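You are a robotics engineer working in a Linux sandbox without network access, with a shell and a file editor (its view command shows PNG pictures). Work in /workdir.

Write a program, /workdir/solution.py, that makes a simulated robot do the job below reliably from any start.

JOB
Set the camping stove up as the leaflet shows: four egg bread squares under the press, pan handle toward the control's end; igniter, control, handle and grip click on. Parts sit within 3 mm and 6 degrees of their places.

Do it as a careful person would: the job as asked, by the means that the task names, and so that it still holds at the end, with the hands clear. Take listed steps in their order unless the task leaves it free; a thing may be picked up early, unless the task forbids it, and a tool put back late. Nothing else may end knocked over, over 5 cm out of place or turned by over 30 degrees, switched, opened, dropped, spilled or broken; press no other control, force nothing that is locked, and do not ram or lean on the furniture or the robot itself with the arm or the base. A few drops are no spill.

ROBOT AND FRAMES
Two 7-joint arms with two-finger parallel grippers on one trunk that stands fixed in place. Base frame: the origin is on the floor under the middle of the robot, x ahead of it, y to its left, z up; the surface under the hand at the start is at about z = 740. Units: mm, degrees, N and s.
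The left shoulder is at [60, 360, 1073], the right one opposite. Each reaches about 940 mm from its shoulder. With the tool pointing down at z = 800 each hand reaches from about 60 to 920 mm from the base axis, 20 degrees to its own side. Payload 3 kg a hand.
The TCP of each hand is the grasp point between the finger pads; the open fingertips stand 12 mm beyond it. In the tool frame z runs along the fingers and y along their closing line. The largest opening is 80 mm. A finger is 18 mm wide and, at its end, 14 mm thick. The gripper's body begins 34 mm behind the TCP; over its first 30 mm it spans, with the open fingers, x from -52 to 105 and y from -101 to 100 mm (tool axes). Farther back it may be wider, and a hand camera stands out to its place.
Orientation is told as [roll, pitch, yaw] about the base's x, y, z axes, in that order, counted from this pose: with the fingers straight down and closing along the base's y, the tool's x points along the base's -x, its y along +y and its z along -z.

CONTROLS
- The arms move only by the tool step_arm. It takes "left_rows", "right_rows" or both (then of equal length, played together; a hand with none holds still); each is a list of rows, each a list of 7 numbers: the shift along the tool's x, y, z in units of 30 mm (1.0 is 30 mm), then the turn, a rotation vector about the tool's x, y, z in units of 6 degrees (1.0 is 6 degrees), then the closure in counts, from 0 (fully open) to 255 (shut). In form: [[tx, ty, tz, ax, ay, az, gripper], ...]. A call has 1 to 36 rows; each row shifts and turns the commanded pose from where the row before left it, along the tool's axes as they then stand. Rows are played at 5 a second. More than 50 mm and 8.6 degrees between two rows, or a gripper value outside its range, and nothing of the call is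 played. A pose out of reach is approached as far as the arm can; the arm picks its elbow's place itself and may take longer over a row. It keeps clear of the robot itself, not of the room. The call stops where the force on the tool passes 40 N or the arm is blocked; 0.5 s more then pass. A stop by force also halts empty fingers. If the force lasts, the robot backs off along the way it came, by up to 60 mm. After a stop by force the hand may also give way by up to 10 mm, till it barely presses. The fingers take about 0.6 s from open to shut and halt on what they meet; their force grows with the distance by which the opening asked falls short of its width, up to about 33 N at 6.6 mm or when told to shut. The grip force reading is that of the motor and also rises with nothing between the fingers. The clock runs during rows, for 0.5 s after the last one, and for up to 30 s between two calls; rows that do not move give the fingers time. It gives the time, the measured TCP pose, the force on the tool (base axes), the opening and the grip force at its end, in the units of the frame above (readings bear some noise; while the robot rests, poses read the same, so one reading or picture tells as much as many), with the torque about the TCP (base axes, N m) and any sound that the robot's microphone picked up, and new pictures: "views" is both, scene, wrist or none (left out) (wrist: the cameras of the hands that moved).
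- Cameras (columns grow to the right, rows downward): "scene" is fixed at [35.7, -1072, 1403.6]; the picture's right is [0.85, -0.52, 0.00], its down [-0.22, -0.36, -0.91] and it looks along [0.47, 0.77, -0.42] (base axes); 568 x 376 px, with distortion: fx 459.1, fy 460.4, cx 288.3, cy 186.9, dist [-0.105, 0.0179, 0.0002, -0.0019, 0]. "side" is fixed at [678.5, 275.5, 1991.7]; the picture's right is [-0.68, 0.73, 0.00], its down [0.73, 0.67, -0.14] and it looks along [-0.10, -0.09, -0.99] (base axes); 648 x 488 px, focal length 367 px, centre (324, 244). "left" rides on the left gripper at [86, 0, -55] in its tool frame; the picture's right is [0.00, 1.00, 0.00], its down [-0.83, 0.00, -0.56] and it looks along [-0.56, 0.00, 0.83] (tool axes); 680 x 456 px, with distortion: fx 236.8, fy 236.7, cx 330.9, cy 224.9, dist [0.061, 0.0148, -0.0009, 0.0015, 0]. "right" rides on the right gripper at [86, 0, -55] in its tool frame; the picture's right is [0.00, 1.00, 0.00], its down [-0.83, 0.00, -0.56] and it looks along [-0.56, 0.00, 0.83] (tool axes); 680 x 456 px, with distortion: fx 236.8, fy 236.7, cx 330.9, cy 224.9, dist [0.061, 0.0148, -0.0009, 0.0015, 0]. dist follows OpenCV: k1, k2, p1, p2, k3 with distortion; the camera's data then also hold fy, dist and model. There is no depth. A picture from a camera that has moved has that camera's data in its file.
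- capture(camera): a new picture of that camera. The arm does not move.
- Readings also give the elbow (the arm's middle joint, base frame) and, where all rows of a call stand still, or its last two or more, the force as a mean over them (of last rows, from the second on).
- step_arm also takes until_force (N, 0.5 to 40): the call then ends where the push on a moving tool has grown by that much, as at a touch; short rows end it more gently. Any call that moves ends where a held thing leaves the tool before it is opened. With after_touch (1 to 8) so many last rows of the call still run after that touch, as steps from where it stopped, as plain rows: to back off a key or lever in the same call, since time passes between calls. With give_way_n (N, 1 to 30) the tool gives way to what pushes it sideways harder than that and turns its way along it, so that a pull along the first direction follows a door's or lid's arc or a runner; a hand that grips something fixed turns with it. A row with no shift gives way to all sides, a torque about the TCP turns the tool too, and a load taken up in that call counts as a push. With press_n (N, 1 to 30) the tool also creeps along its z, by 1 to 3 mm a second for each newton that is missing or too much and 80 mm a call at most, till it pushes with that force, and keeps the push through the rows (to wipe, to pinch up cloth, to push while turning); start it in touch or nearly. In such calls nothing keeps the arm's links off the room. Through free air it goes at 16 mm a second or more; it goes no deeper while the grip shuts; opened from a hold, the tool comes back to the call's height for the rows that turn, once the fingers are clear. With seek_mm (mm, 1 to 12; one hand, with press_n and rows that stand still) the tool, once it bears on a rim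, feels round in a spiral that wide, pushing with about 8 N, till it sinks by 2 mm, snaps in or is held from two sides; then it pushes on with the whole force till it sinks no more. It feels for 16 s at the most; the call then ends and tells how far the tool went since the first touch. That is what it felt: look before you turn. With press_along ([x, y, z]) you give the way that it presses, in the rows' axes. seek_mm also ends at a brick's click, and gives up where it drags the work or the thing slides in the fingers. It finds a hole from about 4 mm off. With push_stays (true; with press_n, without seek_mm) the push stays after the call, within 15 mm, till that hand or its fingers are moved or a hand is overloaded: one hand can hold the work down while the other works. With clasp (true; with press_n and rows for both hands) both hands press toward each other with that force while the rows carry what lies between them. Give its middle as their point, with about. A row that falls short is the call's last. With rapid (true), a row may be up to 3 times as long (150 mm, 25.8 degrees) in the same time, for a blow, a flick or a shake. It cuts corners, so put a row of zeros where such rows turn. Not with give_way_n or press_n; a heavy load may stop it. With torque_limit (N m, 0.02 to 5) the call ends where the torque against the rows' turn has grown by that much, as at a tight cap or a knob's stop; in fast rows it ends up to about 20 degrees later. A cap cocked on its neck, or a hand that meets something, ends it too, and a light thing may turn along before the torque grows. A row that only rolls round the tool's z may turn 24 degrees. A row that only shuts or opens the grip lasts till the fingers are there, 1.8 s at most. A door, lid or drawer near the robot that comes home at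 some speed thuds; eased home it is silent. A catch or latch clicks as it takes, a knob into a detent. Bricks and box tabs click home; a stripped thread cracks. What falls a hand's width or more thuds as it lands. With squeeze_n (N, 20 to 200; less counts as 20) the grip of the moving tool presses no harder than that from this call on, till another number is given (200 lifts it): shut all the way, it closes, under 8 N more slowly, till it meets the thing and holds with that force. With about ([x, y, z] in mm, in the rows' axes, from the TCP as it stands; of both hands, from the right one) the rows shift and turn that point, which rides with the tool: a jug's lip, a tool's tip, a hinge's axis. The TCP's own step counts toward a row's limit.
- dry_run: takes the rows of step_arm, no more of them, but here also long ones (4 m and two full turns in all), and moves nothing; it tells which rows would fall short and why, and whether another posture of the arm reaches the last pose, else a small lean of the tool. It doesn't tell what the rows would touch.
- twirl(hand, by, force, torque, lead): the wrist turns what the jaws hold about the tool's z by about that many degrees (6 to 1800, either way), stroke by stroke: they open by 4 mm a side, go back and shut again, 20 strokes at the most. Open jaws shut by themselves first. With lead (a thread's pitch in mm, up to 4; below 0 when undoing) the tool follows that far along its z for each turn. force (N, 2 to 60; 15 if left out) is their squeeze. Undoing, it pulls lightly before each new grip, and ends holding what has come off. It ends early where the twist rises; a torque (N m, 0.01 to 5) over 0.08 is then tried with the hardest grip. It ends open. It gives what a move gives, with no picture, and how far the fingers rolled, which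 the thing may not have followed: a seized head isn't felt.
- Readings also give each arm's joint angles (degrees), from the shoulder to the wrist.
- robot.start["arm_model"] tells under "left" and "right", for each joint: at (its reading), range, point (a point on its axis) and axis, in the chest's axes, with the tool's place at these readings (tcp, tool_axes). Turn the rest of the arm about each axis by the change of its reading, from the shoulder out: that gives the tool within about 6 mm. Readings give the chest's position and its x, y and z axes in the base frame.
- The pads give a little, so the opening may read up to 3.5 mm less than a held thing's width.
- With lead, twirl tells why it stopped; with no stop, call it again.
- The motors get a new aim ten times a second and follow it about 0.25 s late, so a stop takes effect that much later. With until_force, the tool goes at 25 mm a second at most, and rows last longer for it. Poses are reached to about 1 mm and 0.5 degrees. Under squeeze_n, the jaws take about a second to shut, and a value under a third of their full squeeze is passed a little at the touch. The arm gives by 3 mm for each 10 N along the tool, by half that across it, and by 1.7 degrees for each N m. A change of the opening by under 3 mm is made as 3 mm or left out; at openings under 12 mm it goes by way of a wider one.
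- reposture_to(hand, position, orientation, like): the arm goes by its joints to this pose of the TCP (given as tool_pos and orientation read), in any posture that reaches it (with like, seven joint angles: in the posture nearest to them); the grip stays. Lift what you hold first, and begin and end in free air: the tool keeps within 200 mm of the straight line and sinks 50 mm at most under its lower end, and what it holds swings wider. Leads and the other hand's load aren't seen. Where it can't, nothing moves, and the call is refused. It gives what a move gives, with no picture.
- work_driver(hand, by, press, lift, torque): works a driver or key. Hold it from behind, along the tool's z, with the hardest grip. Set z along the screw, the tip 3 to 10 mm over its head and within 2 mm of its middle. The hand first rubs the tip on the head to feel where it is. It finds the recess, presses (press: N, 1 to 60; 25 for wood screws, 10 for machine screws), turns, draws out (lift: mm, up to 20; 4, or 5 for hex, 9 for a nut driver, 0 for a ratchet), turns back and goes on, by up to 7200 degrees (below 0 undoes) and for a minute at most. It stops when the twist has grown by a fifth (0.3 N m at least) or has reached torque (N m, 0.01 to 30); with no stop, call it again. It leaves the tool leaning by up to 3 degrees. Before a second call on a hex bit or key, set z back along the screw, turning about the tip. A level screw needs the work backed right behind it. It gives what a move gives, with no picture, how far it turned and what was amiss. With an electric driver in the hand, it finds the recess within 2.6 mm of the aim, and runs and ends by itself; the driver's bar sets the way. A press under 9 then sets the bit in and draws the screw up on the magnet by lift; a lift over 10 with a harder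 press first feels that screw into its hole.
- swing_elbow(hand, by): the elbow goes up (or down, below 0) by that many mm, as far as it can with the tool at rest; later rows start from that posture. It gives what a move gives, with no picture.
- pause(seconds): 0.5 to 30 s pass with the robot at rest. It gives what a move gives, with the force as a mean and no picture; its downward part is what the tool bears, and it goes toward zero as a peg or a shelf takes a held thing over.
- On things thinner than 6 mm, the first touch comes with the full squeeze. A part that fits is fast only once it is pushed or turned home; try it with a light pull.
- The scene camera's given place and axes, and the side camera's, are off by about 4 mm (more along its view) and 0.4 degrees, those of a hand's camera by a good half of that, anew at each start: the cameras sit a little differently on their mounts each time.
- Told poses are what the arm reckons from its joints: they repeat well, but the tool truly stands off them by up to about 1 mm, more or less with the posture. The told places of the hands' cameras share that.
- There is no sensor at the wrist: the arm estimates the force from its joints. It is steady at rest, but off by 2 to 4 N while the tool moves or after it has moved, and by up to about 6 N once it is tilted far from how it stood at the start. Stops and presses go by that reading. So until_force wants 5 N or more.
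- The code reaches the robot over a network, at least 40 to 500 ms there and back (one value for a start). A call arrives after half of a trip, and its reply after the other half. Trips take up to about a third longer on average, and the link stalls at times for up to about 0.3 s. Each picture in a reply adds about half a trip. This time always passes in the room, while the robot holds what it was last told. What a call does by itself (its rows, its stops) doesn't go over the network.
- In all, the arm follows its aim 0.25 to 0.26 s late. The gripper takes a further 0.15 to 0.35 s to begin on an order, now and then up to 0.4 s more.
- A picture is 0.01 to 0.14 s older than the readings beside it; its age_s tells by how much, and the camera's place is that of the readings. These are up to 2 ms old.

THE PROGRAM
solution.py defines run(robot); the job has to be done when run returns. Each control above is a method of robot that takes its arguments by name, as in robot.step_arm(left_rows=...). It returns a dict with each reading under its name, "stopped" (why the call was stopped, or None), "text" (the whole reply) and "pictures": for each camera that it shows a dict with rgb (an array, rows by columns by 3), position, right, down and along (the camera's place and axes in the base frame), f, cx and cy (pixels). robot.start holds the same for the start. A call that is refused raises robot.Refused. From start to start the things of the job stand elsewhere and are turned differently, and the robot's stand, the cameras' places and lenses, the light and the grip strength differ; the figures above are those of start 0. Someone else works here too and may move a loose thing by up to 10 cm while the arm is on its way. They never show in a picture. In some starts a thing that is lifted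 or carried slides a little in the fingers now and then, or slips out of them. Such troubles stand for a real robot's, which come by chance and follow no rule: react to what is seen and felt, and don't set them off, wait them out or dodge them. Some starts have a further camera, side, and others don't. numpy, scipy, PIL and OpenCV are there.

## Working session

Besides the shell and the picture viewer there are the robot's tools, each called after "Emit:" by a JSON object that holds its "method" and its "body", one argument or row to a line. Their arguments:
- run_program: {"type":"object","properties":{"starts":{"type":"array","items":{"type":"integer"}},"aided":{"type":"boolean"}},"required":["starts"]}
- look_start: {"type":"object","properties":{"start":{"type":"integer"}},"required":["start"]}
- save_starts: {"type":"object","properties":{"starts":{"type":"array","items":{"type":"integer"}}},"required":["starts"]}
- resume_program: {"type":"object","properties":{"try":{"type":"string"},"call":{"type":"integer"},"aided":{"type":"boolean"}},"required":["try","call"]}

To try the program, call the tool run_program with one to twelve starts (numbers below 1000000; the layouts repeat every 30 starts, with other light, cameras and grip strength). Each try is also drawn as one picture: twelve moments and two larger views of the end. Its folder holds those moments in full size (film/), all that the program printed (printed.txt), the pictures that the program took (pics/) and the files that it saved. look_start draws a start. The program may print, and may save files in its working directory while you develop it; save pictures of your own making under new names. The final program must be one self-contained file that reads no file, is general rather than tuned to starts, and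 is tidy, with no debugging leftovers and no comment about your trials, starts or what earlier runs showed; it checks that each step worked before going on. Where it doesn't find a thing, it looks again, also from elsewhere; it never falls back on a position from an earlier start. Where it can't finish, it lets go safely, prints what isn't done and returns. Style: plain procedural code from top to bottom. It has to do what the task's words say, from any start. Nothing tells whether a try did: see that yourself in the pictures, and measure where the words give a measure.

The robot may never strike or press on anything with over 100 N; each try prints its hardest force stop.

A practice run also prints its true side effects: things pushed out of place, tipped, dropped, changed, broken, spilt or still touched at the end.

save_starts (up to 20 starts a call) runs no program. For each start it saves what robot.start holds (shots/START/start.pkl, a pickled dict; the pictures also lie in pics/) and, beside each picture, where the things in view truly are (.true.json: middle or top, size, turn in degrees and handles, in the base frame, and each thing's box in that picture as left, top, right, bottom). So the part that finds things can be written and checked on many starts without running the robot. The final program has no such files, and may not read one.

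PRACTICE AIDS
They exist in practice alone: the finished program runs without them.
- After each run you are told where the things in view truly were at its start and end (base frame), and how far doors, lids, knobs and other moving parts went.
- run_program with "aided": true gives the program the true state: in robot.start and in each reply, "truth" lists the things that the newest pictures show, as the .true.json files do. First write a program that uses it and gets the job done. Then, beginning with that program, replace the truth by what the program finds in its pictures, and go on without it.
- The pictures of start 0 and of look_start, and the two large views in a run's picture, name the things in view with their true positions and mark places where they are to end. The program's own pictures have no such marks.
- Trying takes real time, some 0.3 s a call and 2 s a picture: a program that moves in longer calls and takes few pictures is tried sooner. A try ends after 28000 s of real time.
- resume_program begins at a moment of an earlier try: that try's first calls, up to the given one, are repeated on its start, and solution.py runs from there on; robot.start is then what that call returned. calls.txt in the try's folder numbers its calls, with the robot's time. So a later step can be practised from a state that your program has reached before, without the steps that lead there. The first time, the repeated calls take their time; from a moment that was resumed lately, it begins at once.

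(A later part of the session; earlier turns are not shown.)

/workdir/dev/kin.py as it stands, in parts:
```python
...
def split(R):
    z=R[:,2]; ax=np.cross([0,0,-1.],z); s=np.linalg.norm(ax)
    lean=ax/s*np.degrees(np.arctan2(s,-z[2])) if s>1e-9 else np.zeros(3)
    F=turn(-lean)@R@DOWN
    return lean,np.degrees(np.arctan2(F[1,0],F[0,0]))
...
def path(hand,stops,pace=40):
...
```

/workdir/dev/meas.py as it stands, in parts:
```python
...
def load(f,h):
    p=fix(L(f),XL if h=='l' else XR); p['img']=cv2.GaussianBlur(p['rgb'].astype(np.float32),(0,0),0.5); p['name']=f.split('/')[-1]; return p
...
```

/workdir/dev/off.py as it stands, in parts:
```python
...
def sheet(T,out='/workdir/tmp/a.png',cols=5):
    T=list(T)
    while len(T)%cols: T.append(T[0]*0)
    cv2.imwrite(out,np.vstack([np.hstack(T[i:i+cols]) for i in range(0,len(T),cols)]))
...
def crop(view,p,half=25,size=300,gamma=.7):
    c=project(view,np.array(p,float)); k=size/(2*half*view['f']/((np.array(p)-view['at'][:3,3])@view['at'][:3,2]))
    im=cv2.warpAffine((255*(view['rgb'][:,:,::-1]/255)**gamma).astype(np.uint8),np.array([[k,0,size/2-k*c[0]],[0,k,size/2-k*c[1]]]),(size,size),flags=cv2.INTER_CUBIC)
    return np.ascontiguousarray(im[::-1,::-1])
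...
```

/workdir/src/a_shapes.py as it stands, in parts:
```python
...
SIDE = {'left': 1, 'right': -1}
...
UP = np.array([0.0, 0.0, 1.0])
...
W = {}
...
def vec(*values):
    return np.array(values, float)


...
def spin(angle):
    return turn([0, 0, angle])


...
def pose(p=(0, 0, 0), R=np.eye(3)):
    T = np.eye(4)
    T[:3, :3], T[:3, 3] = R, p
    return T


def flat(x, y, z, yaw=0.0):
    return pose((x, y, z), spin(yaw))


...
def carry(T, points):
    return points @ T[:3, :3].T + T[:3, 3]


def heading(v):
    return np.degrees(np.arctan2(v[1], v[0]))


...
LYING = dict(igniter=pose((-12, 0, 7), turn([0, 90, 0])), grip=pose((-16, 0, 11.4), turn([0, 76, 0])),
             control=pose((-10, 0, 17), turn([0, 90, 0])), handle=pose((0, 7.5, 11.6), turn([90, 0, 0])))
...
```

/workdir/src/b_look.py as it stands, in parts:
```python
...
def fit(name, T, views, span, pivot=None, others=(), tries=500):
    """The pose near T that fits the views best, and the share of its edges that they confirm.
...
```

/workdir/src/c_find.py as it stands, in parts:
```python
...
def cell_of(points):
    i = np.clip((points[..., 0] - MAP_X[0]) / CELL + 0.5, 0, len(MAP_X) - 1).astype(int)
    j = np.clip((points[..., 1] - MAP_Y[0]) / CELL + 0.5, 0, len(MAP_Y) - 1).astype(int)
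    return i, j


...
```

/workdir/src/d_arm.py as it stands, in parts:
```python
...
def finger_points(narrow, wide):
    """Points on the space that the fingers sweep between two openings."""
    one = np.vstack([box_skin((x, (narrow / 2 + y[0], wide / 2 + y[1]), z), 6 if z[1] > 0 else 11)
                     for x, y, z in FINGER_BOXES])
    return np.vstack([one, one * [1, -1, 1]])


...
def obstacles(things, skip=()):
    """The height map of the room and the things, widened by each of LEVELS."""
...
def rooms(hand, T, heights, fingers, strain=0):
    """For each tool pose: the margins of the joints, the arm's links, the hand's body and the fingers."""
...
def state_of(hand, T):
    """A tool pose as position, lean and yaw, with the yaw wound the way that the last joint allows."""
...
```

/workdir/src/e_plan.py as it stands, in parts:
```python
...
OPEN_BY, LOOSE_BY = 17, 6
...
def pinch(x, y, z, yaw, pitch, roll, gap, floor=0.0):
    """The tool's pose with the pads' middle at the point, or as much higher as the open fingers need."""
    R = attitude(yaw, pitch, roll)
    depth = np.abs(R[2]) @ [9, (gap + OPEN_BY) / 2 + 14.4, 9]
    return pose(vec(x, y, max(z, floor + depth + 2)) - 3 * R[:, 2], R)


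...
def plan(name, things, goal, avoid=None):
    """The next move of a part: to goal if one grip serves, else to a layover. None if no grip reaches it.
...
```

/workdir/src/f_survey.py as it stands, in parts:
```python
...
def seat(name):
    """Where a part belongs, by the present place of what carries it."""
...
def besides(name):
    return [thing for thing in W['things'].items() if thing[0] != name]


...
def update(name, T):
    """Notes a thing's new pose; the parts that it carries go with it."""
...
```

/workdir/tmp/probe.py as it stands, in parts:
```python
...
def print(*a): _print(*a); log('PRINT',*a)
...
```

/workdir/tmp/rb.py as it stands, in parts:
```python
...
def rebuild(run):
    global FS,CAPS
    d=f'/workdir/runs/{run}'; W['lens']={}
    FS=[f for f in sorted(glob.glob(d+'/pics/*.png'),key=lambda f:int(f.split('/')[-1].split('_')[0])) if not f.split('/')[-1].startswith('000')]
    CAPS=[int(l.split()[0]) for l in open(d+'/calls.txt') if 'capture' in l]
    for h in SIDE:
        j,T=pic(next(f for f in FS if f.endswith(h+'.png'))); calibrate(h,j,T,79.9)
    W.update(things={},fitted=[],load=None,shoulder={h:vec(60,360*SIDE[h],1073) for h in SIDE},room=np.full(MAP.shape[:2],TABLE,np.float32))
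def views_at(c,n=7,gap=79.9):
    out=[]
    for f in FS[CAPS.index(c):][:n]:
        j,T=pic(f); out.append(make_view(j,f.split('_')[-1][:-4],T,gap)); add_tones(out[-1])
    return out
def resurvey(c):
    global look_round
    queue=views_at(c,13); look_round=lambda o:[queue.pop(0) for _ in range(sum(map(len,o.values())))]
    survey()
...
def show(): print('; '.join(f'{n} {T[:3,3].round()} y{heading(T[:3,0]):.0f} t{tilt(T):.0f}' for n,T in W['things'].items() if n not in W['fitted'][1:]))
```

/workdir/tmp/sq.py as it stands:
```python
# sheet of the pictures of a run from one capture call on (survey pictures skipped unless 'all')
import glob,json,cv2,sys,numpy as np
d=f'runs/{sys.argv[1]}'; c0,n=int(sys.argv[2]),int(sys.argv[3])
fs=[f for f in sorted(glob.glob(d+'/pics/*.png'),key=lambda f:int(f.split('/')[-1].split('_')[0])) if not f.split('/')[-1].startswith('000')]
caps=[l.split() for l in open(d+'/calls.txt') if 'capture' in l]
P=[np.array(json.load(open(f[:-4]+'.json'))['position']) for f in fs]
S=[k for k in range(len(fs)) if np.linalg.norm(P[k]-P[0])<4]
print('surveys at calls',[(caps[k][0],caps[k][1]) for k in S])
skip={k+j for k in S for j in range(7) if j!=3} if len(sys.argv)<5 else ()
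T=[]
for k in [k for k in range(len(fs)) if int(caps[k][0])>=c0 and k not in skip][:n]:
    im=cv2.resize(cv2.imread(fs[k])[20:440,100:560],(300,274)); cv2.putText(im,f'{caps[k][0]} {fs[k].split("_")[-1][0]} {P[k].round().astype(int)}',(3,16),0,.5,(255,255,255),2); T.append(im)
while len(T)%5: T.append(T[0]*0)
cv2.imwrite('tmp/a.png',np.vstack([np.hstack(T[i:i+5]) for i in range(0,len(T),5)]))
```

Emit:
{"method": "run_program", "body": {
  "starts": [51,52,53,55,56,57,58,59,71,73]
}}

```text
start 51: the simulator could not run this start; take another

start 52: the simulator could not run this start; take another

start 53: the program ran to its end; ended at 1195 s after 605 calls; force stops 0; side effects: none; picture: runs/057_start53/film.png
truly, at the start (base frame, mm): camping stove middle [653.0, 44.0, 778.0], turned -86.0 degrees; drip bowl middle [619.0, 547.0, 747.0], turned 53.0 degrees; burner base middle [405.0, -201.0, 751.0], turned 51.0 degrees; flame ring middle [638.0, -196.0, 745.0], turned 108.0 degrees; flame cover middle [773.0, -301.0, 747.0], turned 90.0 degrees; pot stand middle [832.0, 519.0, 763.0], turned -82.0 degrees; griddle pan middle [532.0, 290.0, 756.0], turned -3.0 degrees; egg bread square middle [809.0, 176.0, 749.0], turned -81.0 degrees; egg bread square middle [800.0, 101.0, 749.0], turned -93.0 degrees; egg bread square middle [804.0, 18.0, 749.0], turned -77.0 degrees; egg bread square middle [740.0, -135.0, 749.0], turned -85.0 degrees; bread press middle [750.0, 327.0, 757.0], turned -111.0 degrees; igniter middle [462.0, 128.0, 747.0], turned -155.0 degrees; gas control middle [640.0, -114.0, 750.0], turned 89.0 degrees; griddle handle middle [466.0, -9.0, 748.0], turned -134.0 degrees; press grip middle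 [869.0, -306.0, 753.0], turned -12.0 degrees
truly, at the end (base frame, mm): camping stove middle [653.0, 44.0, 778.0], turned -86.0 degrees; drip bowl middle [645.0, 74.0, 805.0], turned -2.0 degrees; burner base middle [645.0, 74.0, 813.0], turned 84.0 degrees; flame ring middle [644.0, 73.0, 825.0], turned -39.0 degrees; flame cover middle [644.0, 74.0, 833.0], turned 154.0 degrees; pot stand middle [645.0, 73.0, 824.0], turned 4.0 degrees; griddle pan middle [645.0, 59.0, 864.0], turned -86.0 degrees; egg bread square middle [683.0, 40.0, 861.0], turned 94.0 degrees; egg bread square middle [678.0, 113.0, 861.0], turned 4.0 degrees; egg bread square middle [609.0, 35.0, 861.0], turned -177.0 degrees; egg bread square middle [604.0, 110.0, 861.0], turned -176.0 degrees; bread press middle [644.0, 74.0, 887.0], turned -176.0 degrees; igniter middle [604.0, 71.0, 814.0], turned 94.0 degrees; gas control middle [596.0, -47.0, 809.0], turned -88.0 degrees; griddle handle middle [653.0, -76.0, 878.0], turned -87.0 degrees; press grip middle [644.0, 74.0, 905.0], turned -159.0 degrees
The stove is set up.

start 55: the program ran to its end; ended at 1347 s after 668 calls; force stops 0; side effects: none; picture: runs/057_start55/film.png
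truly, at the start (base frame, mm): camping stove middle [642.0, 48.0, 778.0], turned -88.0 degrees; drip bowl middle [567.0, 545.0, 747.0], turned -52.0 degrees; burner base middle [487.0, -224.0, 751.0], turned -130.0 degrees; flame ring middle [732.0, -201.0, 745.0], turned 94.0 degrees; flame cover middle [837.0, -289.0, 747.0], turned 91.0 degrees; pot stand middle [830.0, 472.0, 763.0], turned 5.0 degrees; griddle pan middle [607.0, 298.0, 756.0], turned -16.0 degrees; egg bread square middle [800.0, 167.0, 749.0], turned -87.0 degrees; egg bread square middle [788.0, 100.0, 749.0], turned -93.0 degrees; egg bread square middle [802.0, 19.0, 749.0], turned -87.0 degrees; egg bread square middle [787.0, -63.0, 749.0], turned -92.0 degrees; bread press middle [859.0, 293.0, 757.0], turned -90.0 degrees; igniter middle [500.0, -56.0, 747.0], turned -7.0 degrees; gas control middle [813.0, -136.0, 750.0], turned -104.0 degrees; griddle handle middle [622.0, -146.0, 748.0], turned 11.0 degrees; press grip middle [713.0, -273.0, 753.0], turned 77.0 degrees
truly, at the end (base frame, mm): camping stove middle [642.0, 48.0, 778.0], turned -88.0 degrees; drip bowl middle [635.0, 78.0, 805.0], turned -114.0 degrees; burner base middle [635.0, 77.0, 813.0], turned -159.0 degrees; flame ring middle [634.0, 77.0, 825.0], turned 49.0 degrees; flame cover middle [635.0, 78.0, 833.0], turned 108.0 degrees; pot stand middle [635.0, 78.0, 824.0], turned 92.0 degrees; griddle pan middle [635.0, 62.0, 864.0], turned -88.0 degrees; egg bread square middle [598.0, 41.0, 861.0], turned 2.0 degrees; egg bread square middle [596.0, 116.0, 861.0], turned -88.0 degrees; egg bread square middle [672.0, 42.0, 861.0], turned 91.0 degrees; egg bread square middle [671.0, 117.0, 861.0], turned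 -88.0 degrees; bread press middle [636.0, 79.0, 887.0], turned 92.0 degrees; igniter middle [594.0, 77.0, 814.0], turned -9.0 degrees; gas control middle [583.0, -42.0, 809.0], turned -89.0 degrees; griddle handle middle [640.0, -73.0, 878.0], turned -88.0 degrees; press grip middle [636.0, 79.0, 905.0], turned -12.0 degrees
cover: it is no longer in the hand
cover: it is no longer in the hand
stand: it is no longer in the hand
The stove is set up.

start 56: the program ran to its end; ended at 1121 s after 559 calls; force stops 0; side effects: none; picture: runs/057_start56/film.png
truly, at the start (base frame, mm): camping stove middle [650.0, 48.0, 778.0], turned -94.0 degrees; drip bowl middle [482.0, 565.0, 747.0], turned 143.0 degrees; burner base middle [439.0, -144.0, 751.0], turned -16.0 degrees; flame ring middle [821.0, -263.0, 745.0], turned -65.0 degrees; flame cover middle [616.0, -176.0, 747.0], turned 0.0 degrees; pot stand middle [865.0, 492.0, 763.0], turned -95.0 degrees; griddle pan middle [630.0, 292.0, 756.0], turned -3.0 degrees; egg bread square middle [804.0, 174.0, 749.0], turned -79.0 degrees; egg bread square middle [472.0, 59.0, 749.0], turned -158.0 degrees; egg bread square middle [800.0, 68.0, 749.0], turned -97.0 degrees; egg bread square middle [805.0, -74.0, 749.0], turned -107.0 degrees; bread press middle [865.0, 310.0, 757.0], turned -99.0 degrees; igniter middle [512.0, -65.0, 747.0], turned -128.0 degrees; gas control middle [701.0, -191.0, 750.0], turned -88.0 degrees; griddle handle middle [681.0, -110.0, 748.0], turned -4.0 degrees; press grip middle [793.0, -184.0, 753.0], turned -5.0 degrees
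truly, at the end (base frame, mm): camping stove middle [650.0, 48.0, 778.0], turned -94.0 degrees; drip bowl middle [646.0, 78.0, 805.0], turned 79.0 degrees; burner base middle [646.0, 79.0, 813.0], turned 10.0 degrees; flame ring middle [646.0, 79.0, 825.0], turned -159.0 degrees; flame cover middle [645.0, 79.0, 833.0], turned -94.0 degrees; pot stand middle [647.0, 78.0, 824.0], turned -4.0 degrees; griddle pan middle [645.0, 61.0, 864.0], turned -93.0 degrees; egg bread square middle [605.0, 44.0, 861.0], turned -4.0 degrees; egg bread square middle [685.0, 114.0, 861.0], turned -3.0 degrees; egg bread square middle [610.0, 117.0, 861.0], turned 86.0 degrees; egg bread square middle [679.0, 38.0, 861.0], turned 86.0 degrees; bread press middle [645.0, 78.0, 887.0], turned -3.0 degrees; igniter middle [605.0, 81.0, 814.0], turned 5.0 degrees; gas control middle [582.0, -36.0, 809.0], turned -94.0 degrees; griddle handle middle [637.0, -74.0, 878.0], turned -94.0 degrees; press grip middle [645.0, 78.0, 905.0], turned -39.0 degrees
The stove is set up.

start 57: the program ran to its end; ended at 1147 s after 433 calls; force stops 0; side effects: none; picture: runs/057_start57/film.png
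truly, at the start (base frame, mm): camping stove middle [642.0, -39.0, 778.0], turned -90.0 degrees; drip bowl middle [432.0, 379.0, 747.0], turned -2.0 degrees; burner base middle [712.0, -379.0, 751.0], turned 102.0 degrees; flame ring middle [516.0, -315.0, 745.0], turned 103.0 degrees; flame cover middle [815.0, -368.0, 747.0], turned 155.0 degrees; pot stand middle [859.0, 415.0, 763.0], turned 86.0 degrees; griddle pan middle [641.0, 206.0, 756.0], turned -7.0 degrees; egg bread square middle [789.0, 123.0, 749.0], turned -88.0 degrees; egg bread square middle [463.0, -16.0, 749.0], turned 58.0 degrees; egg bread square middle [571.0, -223.0, 749.0], turned 134.0 degrees; egg bread square middle [790.0, -168.0, 749.0], turned -77.0 degrees; bread press middle [930.0, 221.0, 757.0], turned 57.0 degrees; igniter middle [778.0, -70.0, 747.0], turned 25.0 degrees; gas control middle [662.0, -258.0, 750.0], turned -78.0 degrees; griddle handle middle [435.0, -148.0, 748.0], turned 150.0 degrees; press grip middle [726.0, -255.0, 753.0], turned -117.0 degrees
truly, at the end (base frame, mm): camping stove middle [642.0, -39.0, 778.0], turned -90.0 degrees; drip bowl middle [432.0, 379.0, 747.0], turned -2.0 degrees; burner base middle [712.0, -379.0, 751.0], turned 102.0 degrees; flame ring middle [516.0, -315.0, 745.0], turned 103.0 degrees; flame cover middle [815.0, -368.0, 747.0], turned 155.0 degrees; pot stand middle [859.0, 415.0, 763.0], turned 86.0 degrees; griddle pan middle [641.0, 206.0, 756.0], turned -7.0 degrees; egg bread square middle [789.0, 123.0, 749.0], turned -88.0 degrees; egg bread square middle [463.0, -16.0, 749.0], turned 58.0 degrees; egg bread square middle [571.0, -223.0, 749.0], turned 134.0 degrees; egg bread square middle [790.0, -168.0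, 749.0], turned -77.0 degrees; bread press middle [930.0, 221.0, 757.0], turned 57.0 degrees; igniter middle [732.0, -80.0, 747.0], turned -4.0 degrees; gas control middle [662.0, -258.0, 750.0], turned -78.0 degrees; griddle handle middle [435.0, -148.0, 748.0], turned 150.0 degrees; press grip middle [726.0, -255.0, 753.0], turned -117.0 degrees
igniter: it did not follow the fingers
igniter: it is nowhere to be seen
igniter: it is nowhere to be seen
igniter: it is nowhere to be seen
igniter: it is nowhere to be seen
igniter: it is nowhere to be seen
igniter: it is nowhere to be seen
Not done: igniter, control, bowl, base, ring, cover, stand, pan, handle, bread 1, bread 2, bread 3, bread 4, press, grip

start 58: the program ran to its end; ended at 1174 s after 565 calls; force stops 1, the hardest at 40 N; side effects: none; picture: runs/057_start58/film.png
truly, at the start (base frame, mm): camping stove middle [593.0, 57.0, 778.0], turned -90.0 degrees; drip bowl middle [620.0, 501.0, 747.0], turned -129.0 degrees; burner base middle [525.0, -161.0, 751.0], turned -47.0 degrees; flame ring middle [637.0, -187.0, 745.0], turned 30.0 degrees; flame cover middle [754.0, -189.0, 747.0], turned -92.0 degrees; pot stand middle [871.0, 520.0, 763.0], turned 107.0 degrees; griddle pan middle [623.0, 285.0, 756.0], turned 3.0 degrees; egg bread square middle [767.0, 166.0, 749.0], turned -93.0 degrees; egg bread square middle [763.0, 91.0, 749.0], turned -93.0 degrees; egg bread square middle [728.0, -267.0, 749.0], turned -14.0 degrees; egg bread square middle [778.0, -60.0, 749.0], turned -99.0 degrees; bread press middle [875.0, 294.0, 757.0], turned -91.0 degrees; igniter middle [744.0, 3.0, 747.0], turned -105.0 degrees; gas control middle [847.0, -282.0, 750.0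], turned 47.0 degrees; griddle handle middle [650.0, -110.0, 748.0], turned 166.0 degrees; press grip middle [788.0, -124.0, 753.0], turned -79.0 degrees
truly, at the end (base frame, mm): camping stove middle [593.0, 57.0, 778.0], turned -90.0 degrees; drip bowl middle [587.0, 86.0, 805.0], turned -115.0 degrees; burner base middle [586.0, 88.0, 813.0], turned -47.0 degrees; flame ring middle [586.0, 87.0, 825.0], turned 15.0 degrees; flame cover middle [587.0, 87.0, 833.0], turned -92.0 degrees; pot stand middle [586.0, 85.0, 824.0], turned -177.0 degrees; griddle pan middle [587.0, 70.0, 864.0], turned -89.0 degrees; egg bread square middle [548.0, 49.0, 861.0], turned 0.0 degrees; egg bread square middle [623.0, 124.0, 861.0], turned 91.0 degrees; egg bread square middle [547.0, 123.0, 861.0], turned -89.0 degrees; egg bread square middle [624.0, 49.0, 861.0], turned -179.0 degrees; bread press middle [586.0, 86.0, 887.0], turned 90.0 degrees; igniter middle [546.0, 87.0, 814.0], turned 81.0 degrees; gas control middle [532.0, -31.0, 809.0], turned -91.0 degrees; griddle handle middle [589.0, -65.0, 878.0], turned -89.0 degrees; press grip middle [586.0, 86.0, 905.0], turned -109.0 degrees
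cover: it is no longer in the hand
handle: the left arm was stopped: stopped in row 2 (left hand): the force on the tool passed its limit at 40 N (the readings are from after the stop); the commanded pose is now the measured one
The stove is set up.

start 59: the program ran to its end; ended at 997 s after 501 calls; force stops 0; side effects: none; picture: runs/057_start59/film.png
truly, at the start (base frame, mm): camping stove middle [541.0, 61.0, 778.0], turned 3.0 degrees; drip bowl middle [568.0, 488.0, 747.0], turned -88.0 degrees; burner base middle [420.0, -103.0, 751.0], turned -49.0 degrees; flame ring middle [570.0, -95.0, 745.0], turned -111.0 degrees; flame cover middle [761.0, -151.0, 747.0], turned 172.0 degrees; pot stand middle [817.0, 581.0, 763.0], turned -107.0 degrees; griddle pan middle [568.0, 283.0, 756.0], turned 13.0 degrees; egg bread square middle [776.0, 230.0, 749.0], turned -97.0 degrees; egg bread square middle [795.0, 157.0, 749.0], turned -95.0 degrees; egg bread square middle [796.0, 53.0, 749.0], turned 32.0 degrees; egg bread square middle [814.0, -223.0, 749.0], turned -179.0 degrees; bread press middle [824.0, 371.0, 757.0], turned -87.0 degrees; igniter middle [696.0, 90.0, 747.0], turned 174.0 degrees; gas control middle [727.0, 0.0, 750.0], turned -100.0 degrees; griddle handle middle [544.0, -179.0, 748.0], turned 176.0 degrees; press grip middle [916.0, -226.0, 753.0], turned -166.0 degrees
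truly, at the end (base frame, mm): camping stove middle [541.0, 61.0, 778.0], turned 3.0 degrees; drip bowl middle [512.0, 52.0, 805.0], turned -131.0 degrees; burner base middle [511.0, 52.0, 813.0], turned 68.0 degrees; flame ring middle [512.0, 51.0, 825.0], turned -79.0 degrees; flame cover middle [512.0, 52.0, 833.0], turned -140.0 degrees; pot stand middle [512.0, 52.0, 824.0], turned 2.0 degrees; griddle pan middle [527.0, 54.0, 864.0], turned 3.0 degrees; egg bread square middle [475.0, 13.0, 861.0], turned 3.0 degrees; egg bread square middle [472.0, 89.0, 861.0], turned -87.0 degrees; egg bread square middle [546.0, 91.0, 861.0], turned -177.0 degrees; egg bread square middle [550.0, 17.0, 861.0], turned -87.0 degrees; bread press middle [511.0, 53.0, 887.0], turned 2.0 degrees; igniter middle [513.0, 13.0, 814.0], turned -65.0 degrees; gas control middle [631.0, 3.0, 809.0], turned 3.0 degrees; griddle handle middle [662.0, 61.0, 878.0], turned 4.0 degrees; press grip middle [511.0, 53.0, 905.0], turned -43.0 degrees
The stove is set up.

start 71: the program ran to its end; ended at 1646 s after 695 calls; force stops 0; side effects: none; picture: runs/057_start71/film.png
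truly, at the start (base frame, mm): camping stove middle [647.0, 54.0, 778.0], turned -95.0 degrees; drip bowl middle [548.0, 546.0, 747.0], turned 135.0 degrees; burner base middle [657.0, -133.0, 751.0], turned -17.0 degrees; flame ring middle [478.0, -26.0, 745.0], turned 176.0 degrees; flame cover middle [789.0, -135.0, 747.0], turned -95.0 degrees; pot stand middle [871.0, 484.0, 763.0], turned -166.0 degrees; griddle pan middle [611.0, 293.0, 756.0], turned -9.0 degrees; egg bread square middle [807.0, 182.0, 749.0], turned -90.0 degrees; egg bread square middle [808.0, 100.0, 749.0], turned -89.0 degrees; egg bread square middle [802.0, 19.0, 749.0], turned -87.0 degrees; egg bread square middle [802.0, -59.0, 749.0], turned -97.0 degrees; bread press middle [853.0, 303.0, 757.0], turned -95.0 degrees; igniter middle [701.0, -208.0, 747.0], turned -68.0 degrees; gas control middle [865.0, -272.0, 750.0], turned -69.0 degrees; griddle handle middle [450.0, -210.0, 748.0], turned 106.0 degrees; press grip middle [688.0, -259.0, 753.0], turned -84.0 degrees
truly, at the end (base frame, mm): camping stove middle [647.0, 54.0, 778.0], turned -95.0 degrees; drip bowl middle [642.0, 85.0, 805.0], turned 70.0 degrees; burner base middle [643.0, 85.0, 813.0], turned -161.0 degrees; flame ring middle [643.0, 85.0, 825.0], turned -38.0 degrees; flame cover middle [644.0, 84.0, 833.0], turned 95.0 degrees; pot stand middle [641.0, 86.0, 824.0], turned -96.0 degrees; griddle pan middle [641.0, 68.0, 864.0], turned -95.0 degrees; egg bread square middle [601.0, 50.0, 861.0], turned 175.0 degrees; egg bread square middle [683.0, 119.0, 861.0], turned 175.0 degrees; egg bread square middle [609.0, 126.0, 861.0], turned 85.0 degrees; egg bread square middle [678.0, 44.0, 861.0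], turned -5.0 degrees; bread press middle [643.0, 84.0, 887.0], turned 85.0 degrees; igniter middle [602.0, 87.0, 814.0], turned 31.0 degrees; gas control middle [578.0, -29.0, 809.0], turned -94.0 degrees; griddle handle middle [630.0, -66.0, 878.0], turned -95.0 degrees; press grip middle [643.0, 84.0, 905.0], turned -164.0 degrees
base: it is no longer where it was
grip: it did not go into its place
The stove is set up.

start 73: the simulator could not run this start; take another
```

```bash
cd /workdir
python3 dev/judge.py <<'E'
53 stove 653 44 778 -86; bowl 645 74 805 -2; base 645 74 813 84; ring 644 73 825 -39; cover 644 74 833 154; stand 645 73 824 4; pan 645 59 864 -86; bread 683 40 861 94; bread 678 113 861 4; bread 609 35 861 -177; bread 604 110 861 -176; press 644 74 887 -176; igniter 604 71 814 94; control 596 -47 809 -88; handle 653 -76 878 -87; grip 644 74 905 -159
55 stove 642 48 778 -88; bowl 635 78 805 -114; base 635 77 813 -159; ring 634 77 825 49; cover 635 78 833 108; stand 635 78 824 92; pan 635 62 864 -88; bread 598 41 861 2; bread 596 116 861 -88; bread 672 42 861 91; bread 671 117 861 -88; press 636 79 887 92; igniter 594 77 814 -9; control 583 -42 809 -89; handle 640 -73 878 -88; grip 636 79 905 -12
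56 stove 650 48 778 -94; bowl 646 78 805 79; base 646 79 813 10; ring 646 79 825 -159; cover 645 79 833 -94; stand 647 78 824 -4; pan 645 61 864 -93; bread 605 44 861 -4; bread 685 114 861 -3; bread 610 117 861 86; bread 679 38 861 86; press 645 78 887 -3; igniter 605 81 814 5; control 582 -36 809 -94; handle 637 -74 878 -94; grip 645 78 905 -39
58 stove 593 57 778 -90; bowl 587 86 805 -115; base 586 88 813 -47; ring 586 87 825 15; cover 587 87 833 -92; stand 586 85 824 -177; pan 587 70 864 -89; bread 548 49 861 0; bread 623 124 861 91; bread 547 123 861 -89; bread 624 49 861 -179; press 586 86 887 90; igniter 546 87 814 81; control 532 -31 809 -91; handle 589 -65 878 -89; grip 586 86 905 -109
59 stove 541 61 778 3; bowl 512 52 805 -131; base 511 52 813 68; ring 512 51 825 -79; cover 512 52 833 -140; stand 512 52 824 2; pan 527 54 864 3; bread 475 13 861 3; bread 472 89 861 -87; bread 546 91 861 -177; bread 550 17 861 -87; press 511 53 887 2; igniter 513 13 814 -65; control 631 3 809 3; handle 662 61 878 4; grip 511 53 905 -43
71 stove 647 54 778 -95; bowl 642 85 805 70; base 643 85 813 -161; ring 643 85 825 -38; cover 644 84 833 95; stand 641 86 824 -96; pan 641 68 864 -95; bread 601 50 861 175; bread 683 119 861 175; bread 609 126 861 85; bread 678 44 861 -5; press 643 84 887 85; igniter 602 87 814 31; control 578 -29 809 -94; handle 630 -66 878 -95; grip 643 84 905 -164
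E
python3 tmp/sq.py 057_start57 0 25 all; head -60 runs/057_start57/calls.txt | awk '{printf "%s ",$0; if(NR%6==0) print ""}'
```

```text
53 bowl 1.2, base 1.2, ring 0.4, cover 0.6, stand 1.2/0, pan 2.0/0, bread 1.8/0, bread 1.0/0, bread 1.7/-1, bread 1.7/0, press 0.6/0, igniter 0.4, control 1.7/-2, handle 1.8/-1, grip 0.6
55 bowl 1.1, base 1.3, ring 0.7, cover 1.1, stand 1.1/0, pan 0.9/0, bread 2.2/0, bread 2.2/0, bread 1.0/-1, bread 0.9/0, press 2.4/0, igniter 0.7, control 0.2/-1, handle 1.0/0, grip 2.4
56 bowl 1.0, base 1.1, ring 1.1, cover 0.6, stand 1.9/0, pan 1.2/1, bread 0.5/0, bread 0.7/1, bread 1.6/0, bread 1.0/0, press 0.4/1, igniter 0.3, control 0.5/0, handle 2.8/0, grip 0.4
58 bowl 1.4, base 1.0, ring 0.0, cover 1.0, stand 2.0/3, pan 0.9/1, bread 0.6/0, bread 0.8/1, bread 2.1/1, bread 0.6/1, press 1.0/0, igniter 0.0, control 1.0/-1, handle 2.2/1, grip 1.0
59 bowl 0.7, base 0.6, ring 1.6, cover 0.7, stand 0.7/-1, pan 1.1/0, bread 0.8/0, bread 1.0/0, bread 1.4/0, bread 0.9/0, press 0.7/-1, igniter 0.7, control 1.3/0, handle 0.7/1, grip 0.7
71 bowl 0.8, base 0.6, ring 0.6, cover 1.4, stand 2.2/-1, pan 0.2/0, bread 1.0/0, bread 0.5/0, bread 0.9/0, bread 1.2/0, press 0.6/0, igniter 1.3, control 0.9/1, handle 0.7/0, grip 0.6
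surveys at calls [('4', '6.1'), ('96', '237.3'), ('145', '370.2'), ('192', '500.5'), ('242', '632.7'), ('290', '761.8'), ('338', '890.4'), ('388', '1022.4')]
1 2.7 s step_arm 2 3.4 s step_arm 3 6.0 s step_arm 4 6.1 s capture 5 8.6 s step_arm 6 8.7 s capture 
7 11.6 s step_arm 8 11.7 s capture 9 14.2 s step_arm 10 14.2 s capture 11 17.1 s step_arm 12 19.7 s step_arm 
13 20.5 s step_arm 14 23.4 s step_arm 15 25.4 s step_arm 16 25.5 s capture 17 28.7 s step_arm 18 28.8 s capture 
19 31.3 s step_arm 20 31.3 s capture 21 32.7 s step_arm 22 36.0 s step_arm 23 38.9 s step_arm 24 39.1 s capture 
25 45.2 s step_arm 26 46.8 s step_arm 27 47.1 s capture 28 54.2 s step_arm 29 55.8 s step_arm 30 56.0 s capture 
31 57.8 s step_arm 32 60.1 s step_arm 33 62.9 s step_arm 34 69.8 s step_arm 35 72.4 s step_arm 36 72.7 s capture 
37 80.7 s step_arm 38 83.8 s step_arm 39 86.6 s step_arm 40 87.9 s swing_elbow 41 90.6 s step_arm 42 91.9 s swing_elbow 
43 92.2 s capture 44 100.5 s step_arm 45 102.2 s step_arm 46 103.5 s swing_elbow 47 103.7 s capture 48 105.4 s step_arm 
49 108.0 s step_arm 50 110.9 s step_arm 51 115.7 s step_arm 52 118.3 s step_arm 53 118.5 s capture 54 121.3 s step_arm 
55 123.6 s step_arm 56 123.8 s capture 57 132.3 s step_arm 58 135.2 s step_arm 59 138.0 s step_arm 60 139.2 s swing_elbow 
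```

View /workdir/tmp/a.png

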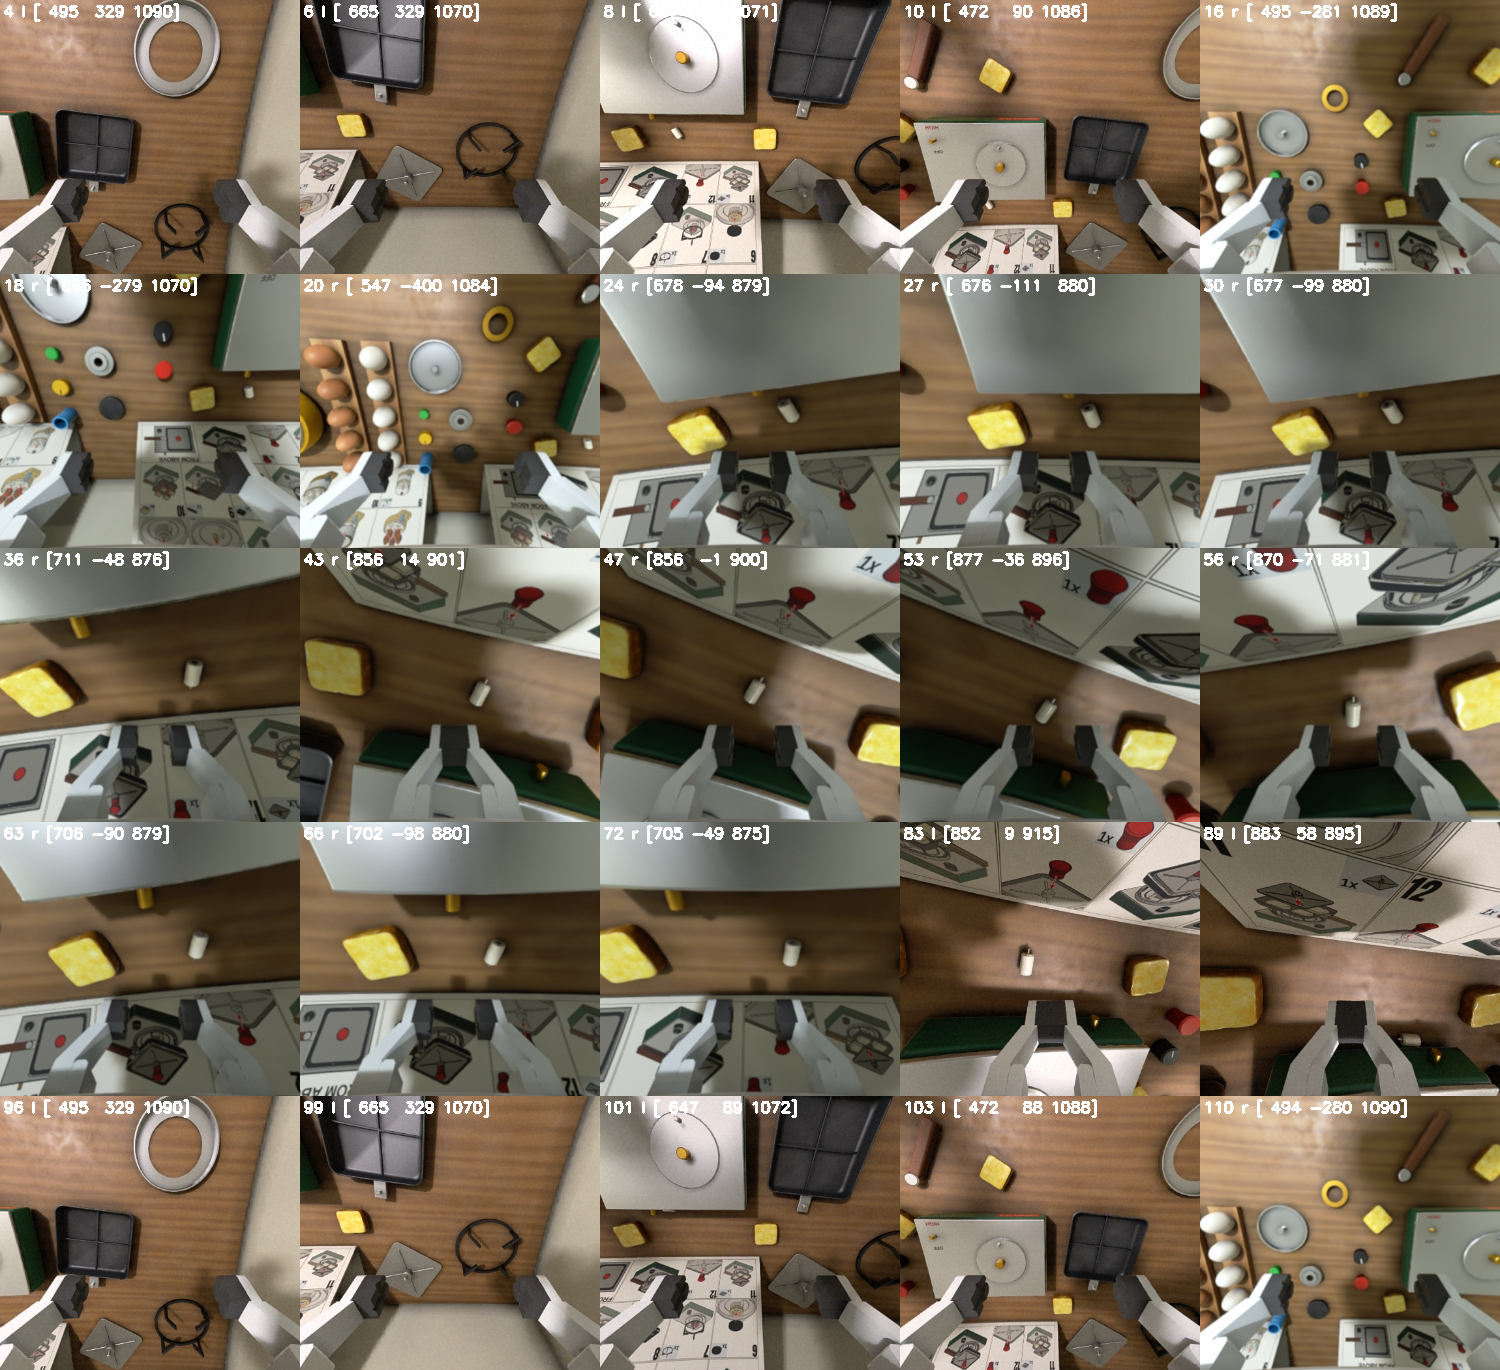

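```bash
cd /workdir; cat > tmp/t57.py <<'E'
exec(open('tmp/rb.py').read())
rebuild('057_start57'); resurvey(4); show(); pickle.dump({k:W[k] for k in W},open('tmp/057_start57.pkl','wb'))
T=W['things']['igniter']; print(T)
ims=[]
for c,gap in ((24,27),(27,27),(30,27),(36,27),(43,0),(47,32),(53,32),(56,32),(63,27),(66,27),(72,27),(83,0),(89,0)):
    v=views_at(c,1,gap)[0]
    best=max((fit('igniter',pose(T[:3,3],spin(a)@T[:3,:3]),[v],(25,25,0,0,0,20),others=besides('igniter'),tries=3000) for a in (0,-35,35)),key=lambda r:r[1]); 
    if c!=89: T=best[0]
    print(c,v['hand'],'tool',state_of(v['hand'],v['tool']).round(),'ign mid',carry(T,12*UP).round(),'axis',round(heading(T[:3,2])),round(best[1],2))
    ims.append(crop(v,carry(T,12*UP) if c!=89 else (732,-80,747),45,250))
sheet(ims,cols=5)
E
python3 tmp/t57.py
```

```text
stove [634. -40. 740.] y-90 t0; pan [624. 208. 740.] y-7 t0; bowl [431. 378. 740.] y0 t0; press [930. 220. 740.] y57 t0; stand [860. 415. 740.] y86 t0; bread 1 [789. 121. 740.] y2 t0; bread 2 [ 790. -168.  740.] y10 t0; bread 3 [464. -18. 740.] y59 t0; bread 4 [ 569. -223.  740.] y44 t0; grip [ 726. -255.  740.] y0 t0; ring [ 515. -315.  740.] y0 t0; base [ 711. -379.  740.] y0 t0; cover [ 814. -367.  740.] y0 t0; control [ 661. -258.  740.] y-77 t0; handle [ 479. -174.  740.] y150 t0; igniter [767. -74. 747.] y28 t90
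[[  0.    -0.46   0.89 766.54]
 [  0.     0.89   0.46 -74.07]
 [ -1.     0.     0.   747.  ]
 [  0.     0.     0.     1.  ]]
24 right tool [ 763. -106.  824.    0.   -0.   -8.] ign mid [779. -70. 747.] axis 26 0.51
27 right tool [ 762. -111.  825.   -0.   -0.    0.] ign mid [779. -70. 747.] axis 25 0.54
30 right tool [ 762. -110.  825.    0.    0.   -8.] ign mid [779. -70. 747.] axis 26 0.52
36 right tool [796. -60. 821.   0.   0.  -8.] ign mid [792. -41. 747.] axis 63 0.12
43 right tool [788.   3. 826.   6. -14. 192.] ign mid [779. -34. 747.] axis 54 0.15
47 right tool [791. -23. 825.   7. -13. 200.] ign mid [794. -21. 747.] axis -3 0.39
53 right tool [811. -58. 821.   6. -13. 200.] ign mid [793. -42. 747.] axis -11 0.17
56 right tool [802. -59. 806.  -2. -15. 170.] ign mid [791. -57. 747.] axis -12 0.42
63 right tool [ 792. -102.  824.    0.    0.   -8.] ign mid [791. -57. 747.] axis -12 0.49
66 right tool [788. -98. 825.  -0.  -0.  -0.] ign mid [791. -56. 747.] axis -12 0.46
72 right tool [791. -49. 820.   0.   0.  -0.] ign mid [765. -74. 747.] axis 24 0.11
83 left tool [ 789.  -20.  840.   -9.  -18. -168.] ign mid [744. -74. 747.] axis -7 0.19
89 left tool [ 819.   31.  821.   -9.  -18. -168.] ign mid [744. -74. 747.] axis -7 0.25
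```

View /workdir/tmp/a.png

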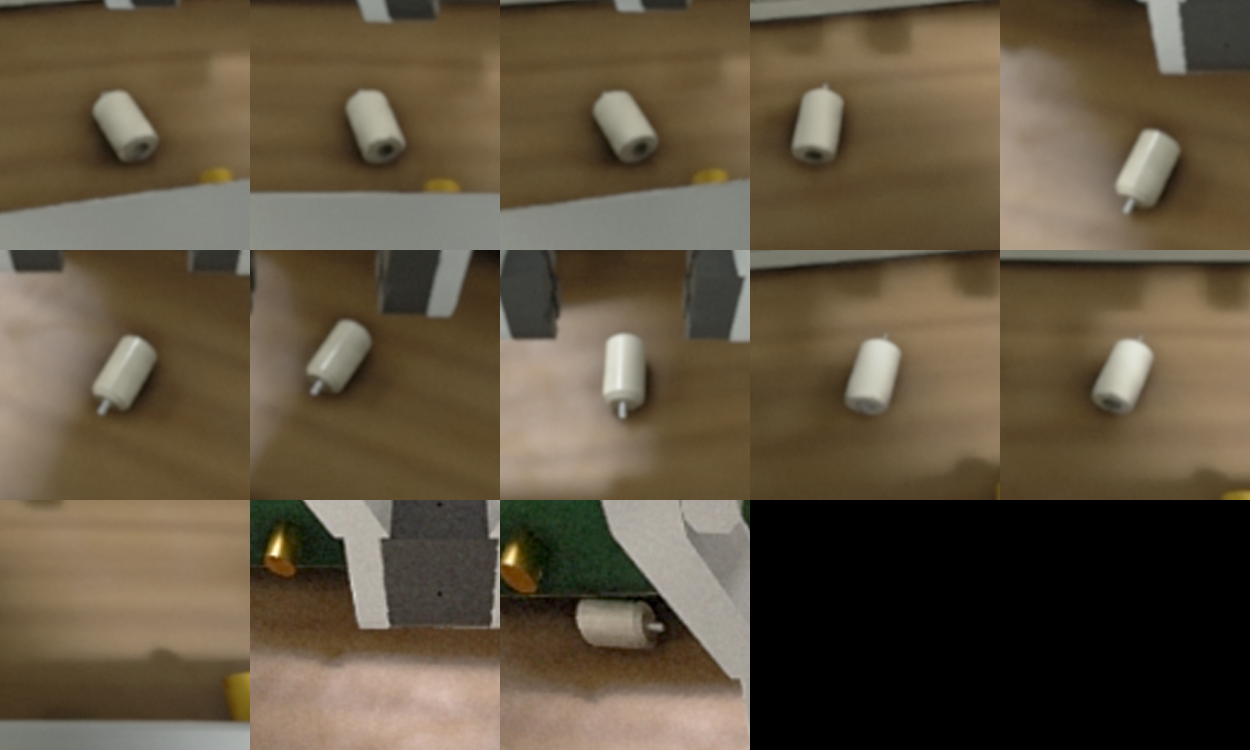

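```bash
cd /workdir; cat > tmp/t57b.py <<'E'
exec(open('tmp/rb.py').read())
W.update(pickle.load(open('tmp/057_start57.pkl','rb')))
things=W['things']; heights=obstacles(things,['igniter'])
print('leaflet', [(x,round(float(W['room'][cell_of(vec(x,-60,0))])-740)) for x in range(820,900,10)])
for (x,y,a) in ((779,-70,26),(791,-57,-12),(732,-80,90),(732,-80,-90)):
    T=flat(x,y,740,a)@LYING['igniter']; print('--',x,y,a, plan('igniter',things|{'igniter':T},seat('igniter')) is not None)
    rows=[]
    for hand in SIDE:
        opts=[(yaw,s,p,r,gap) for yaw,gap in ((0,13),(180,13),(90,26),(270,26)) for s in (-30,-20,-10,0,10,20,30) for p in range(-40,46,5) for r in (-10,0,10)]
        for gap in (13,26):
            o=[q for q in opts if q[4]==gap]
            P=np.array([flat(x,y,740,a)@pinch(2.8*(gap==13),0,0,yaw+s,p,r,gap,-0.7) for yaw,s,p,r,gap in o])
            R=rooms(hand,P,heights,finger_points(gap,gap+OPEN_BY),40)
            m=np.min([R[:,0]+5,R[:,1]+5,R[:,2],R[:,3]+2.5],0)
            ok=m>=5
            print(hand,gap,ok.sum(),[ (q[:4]) for q,k in zip(o,ok) if k and q[3]==0][:14])
            for k in np.argsort(-m)[:2]: print('     ',o[k],R[k])
E
python3 tmp/t57b.py
```

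```text
leaflet [(820, 0), (830, 0), (840, 0), (850, 0), (860, 8), (870, 23), (880, 38), (890, 54)]
-- 779 -70 26 False
left 13 0 []
      (180, -10, 5, 10, 13) [-7.8  70.32 -3.92  3.9 ]
      (0, -10, -5, -10, 13) [-7.8  70.32 -3.92  3.9 ]
left 26 0 []
      (90, 20, 15, 10, 26) [-3.35 60.52  0.04  3.9 ]
      (90, 30, 15, 10, 26) [ 2.9  58.83  0.    3.9 ]
right 13 15 [(0, -30, 5, 0), (0, -20, 5, 0), (0, -10, 5, 0)]
      (0, -20, 5, 10, 13) [10.36 93.92 12.96  3.9 ]
      (180, 10, 0, -10, 13) [ 1.82 95.29  6.86  3.9 ]
right 26 1 []
      (90, 30, 5, 10, 26) [ 1.63 84.16  5.    3.9 ]
      (90, 30, 10, 10, 26) [10.21 76.1   2.5   3.9 ]
-- 791 -57 -12 False
left 13 2 []
      (180, -10, 15, 10, 13) [ 1.71 56.86  7.27  3.9 ]
      (180, 0, 15, 10, 13) [ 5.06 57.66  5.    3.9 ]
left 26 0 []
      (270, 20, -15, 0, 26) [-16.82  67.92 -14.61   3.9 ]
      (90, 30, 15, 0, 26) [-17.01  61.53 -14.61   3.9 ]
right 13 25 [(180, 0, 10, 0), (180, 10, 10, 0), (180, 20, 10, 0), (180, 30, 10, 0)]
      (180, 30, 10, 0, 13) [24.37 62.95  6.65  3.9 ]
      (180, 10, 10, 10, 13) [17.41 63.27  7.5   3.9 ]
right 26 0 []
      (270, -20, 25, -10, 26) [-1.88 54.52 -2.76  3.9 ]
      (90, -30, -5, 10, 26) [ 5.18 91.12 -4.83  3.9 ]
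-- 732 -80 90 False
left 13 0 []
      (180, -30, 0, -10, 13) [-40.11 107.87  -1.    -1.  ]
      (0, -30, 0, 10, 13) [-40.11 107.87  -1.    -1.  ]
left 26 0 []
      (270, -30, 10, -10, 26) [-40.42  99.95  -1.    -1.  ]
      (90, -30, -10, 10, 26) [-40.42  99.95  -1.    -1.  ]
right 13 0 []
      (0, -10, 35, 10, 13) [-40.08  72.09  -1.    -1.  ]
      (180, -10, -35, -10, 13) [-40.08  72.09  -1.    -1.  ]
right 26 0 []
      (90, 0, 40, -10, 26) [-40.59  58.63  -1.    -1.  ]
      (270, 0, -40, 10, 26) [-40.59  58.63  -1.    -1.  ]
-- 732 -80 -90 False
left 13 0 []
      (180, -10, 0, 10, 13) [-40.32 100.71  -1.    -1.  ]
      (0, -10, 0, -10, 13) [-40.32 100.71  -1.    -1.  ]
left 26 0 []
      (270, -30, -10, 10, 26) [-40.42  99.95  -1.    -1.  ]
      (90, -30, 10, -10, 26) [-40.42  99.95  -1.    -1.  ]
right 13 0 []
      (180, 0, 45, 10, 13) [-41.33  41.58  -1.    -1.  ]
      (180, -30, 30, 10, 13) [-43.86  91.    -1.    -1.  ]
right 26 0 []
      (90, 0, -40, 10, 26) [-40.59  58.63  -1.    -1.  ]
      (270, 0, 40, -10, 26) [-40.59  58.63  -1.    -1.  ]
```

```bash
cd /workdir; cat > tmp/cache.py <<'E'
exec(open('tmp/rb.py').read())
import os
os.makedirs('tmp/wc',exist_ok=True)
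runs={}
for d in sorted(glob.glob('runs/04[4-9]_start*')+glob.glob('runs/05[2-47]_start*')):
    if os.path.exists(d+'/calls.txt') and len(glob.glob(d+'/pics/*.png'))>30 and not os.path.exists(d+'/log.txt'): runs[int(d.split('start')[1])]=d.split('/')[1]
for s,run in list(runs.items())[int(sys.argv[1])::2]:
    try:
        rebuild(run); W.pop('walls',None); W['fallen']={'igniter'}; resurvey(CAPS[0])
        pickle.dump({k:W[k] for k in W},open(f'tmp/wc/{s}.pkl','wb')); print(s,len(W['things']),end='; ',flush=True)
    except Exception as e: print(s,'EXC',e)
E
python3 tmp/cache.py 0 & python3 tmp/cache.py 1; wait; ls tmp/wc | tr '\n' ' '; ls tmp/world*.pkl | tr '\n' ' '
```

```text
20 16; 21 16; 23 16; 22 16; 25 16; 24 EXC 
26 16; 28 16; 27 16; 41 16; 29 16; 44 16; 43 16; 50 16; 45 16; 46 16; 54 16; 48 16; 47 16; 60 16; 49 16; 62 16; 61 16; 64 16; 63 16; 66 16; 65 16; 68 16; 67 16; 70 16; 69 16; 53 16; 72 16; 56 16; 55 16; 58 16; 57 16; 71 16; 59 16; 20.pkl 21.pkl 22.pkl 23.pkl 25.pkl 26.pkl 27.pkl 28.pkl 29.pkl 41.pkl 43.pkl 44.pkl 45.pkl 46.pkl 47.pkl 48.pkl 49.pkl 50.pkl 53.pkl 54.pkl 55.pkl 56.pkl 57.pkl 58.pkl 59.pkl 60.pkl 61.pkl 62.pkl 63.pkl 64.pkl 65.pkl 66.pkl 67.pkl 68.pkl 69.pkl 70.pkl 71.pkl 72.pkl tmp/world1.pkl tmp/world10.pkl tmp/world2.pkl tmp/world3.pkl tmp/world4.pkl tmp/world5.pkl tmp/world6.pkl tmp/world7.pkl tmp/world8.pkl tmp/world9.pkl 
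```

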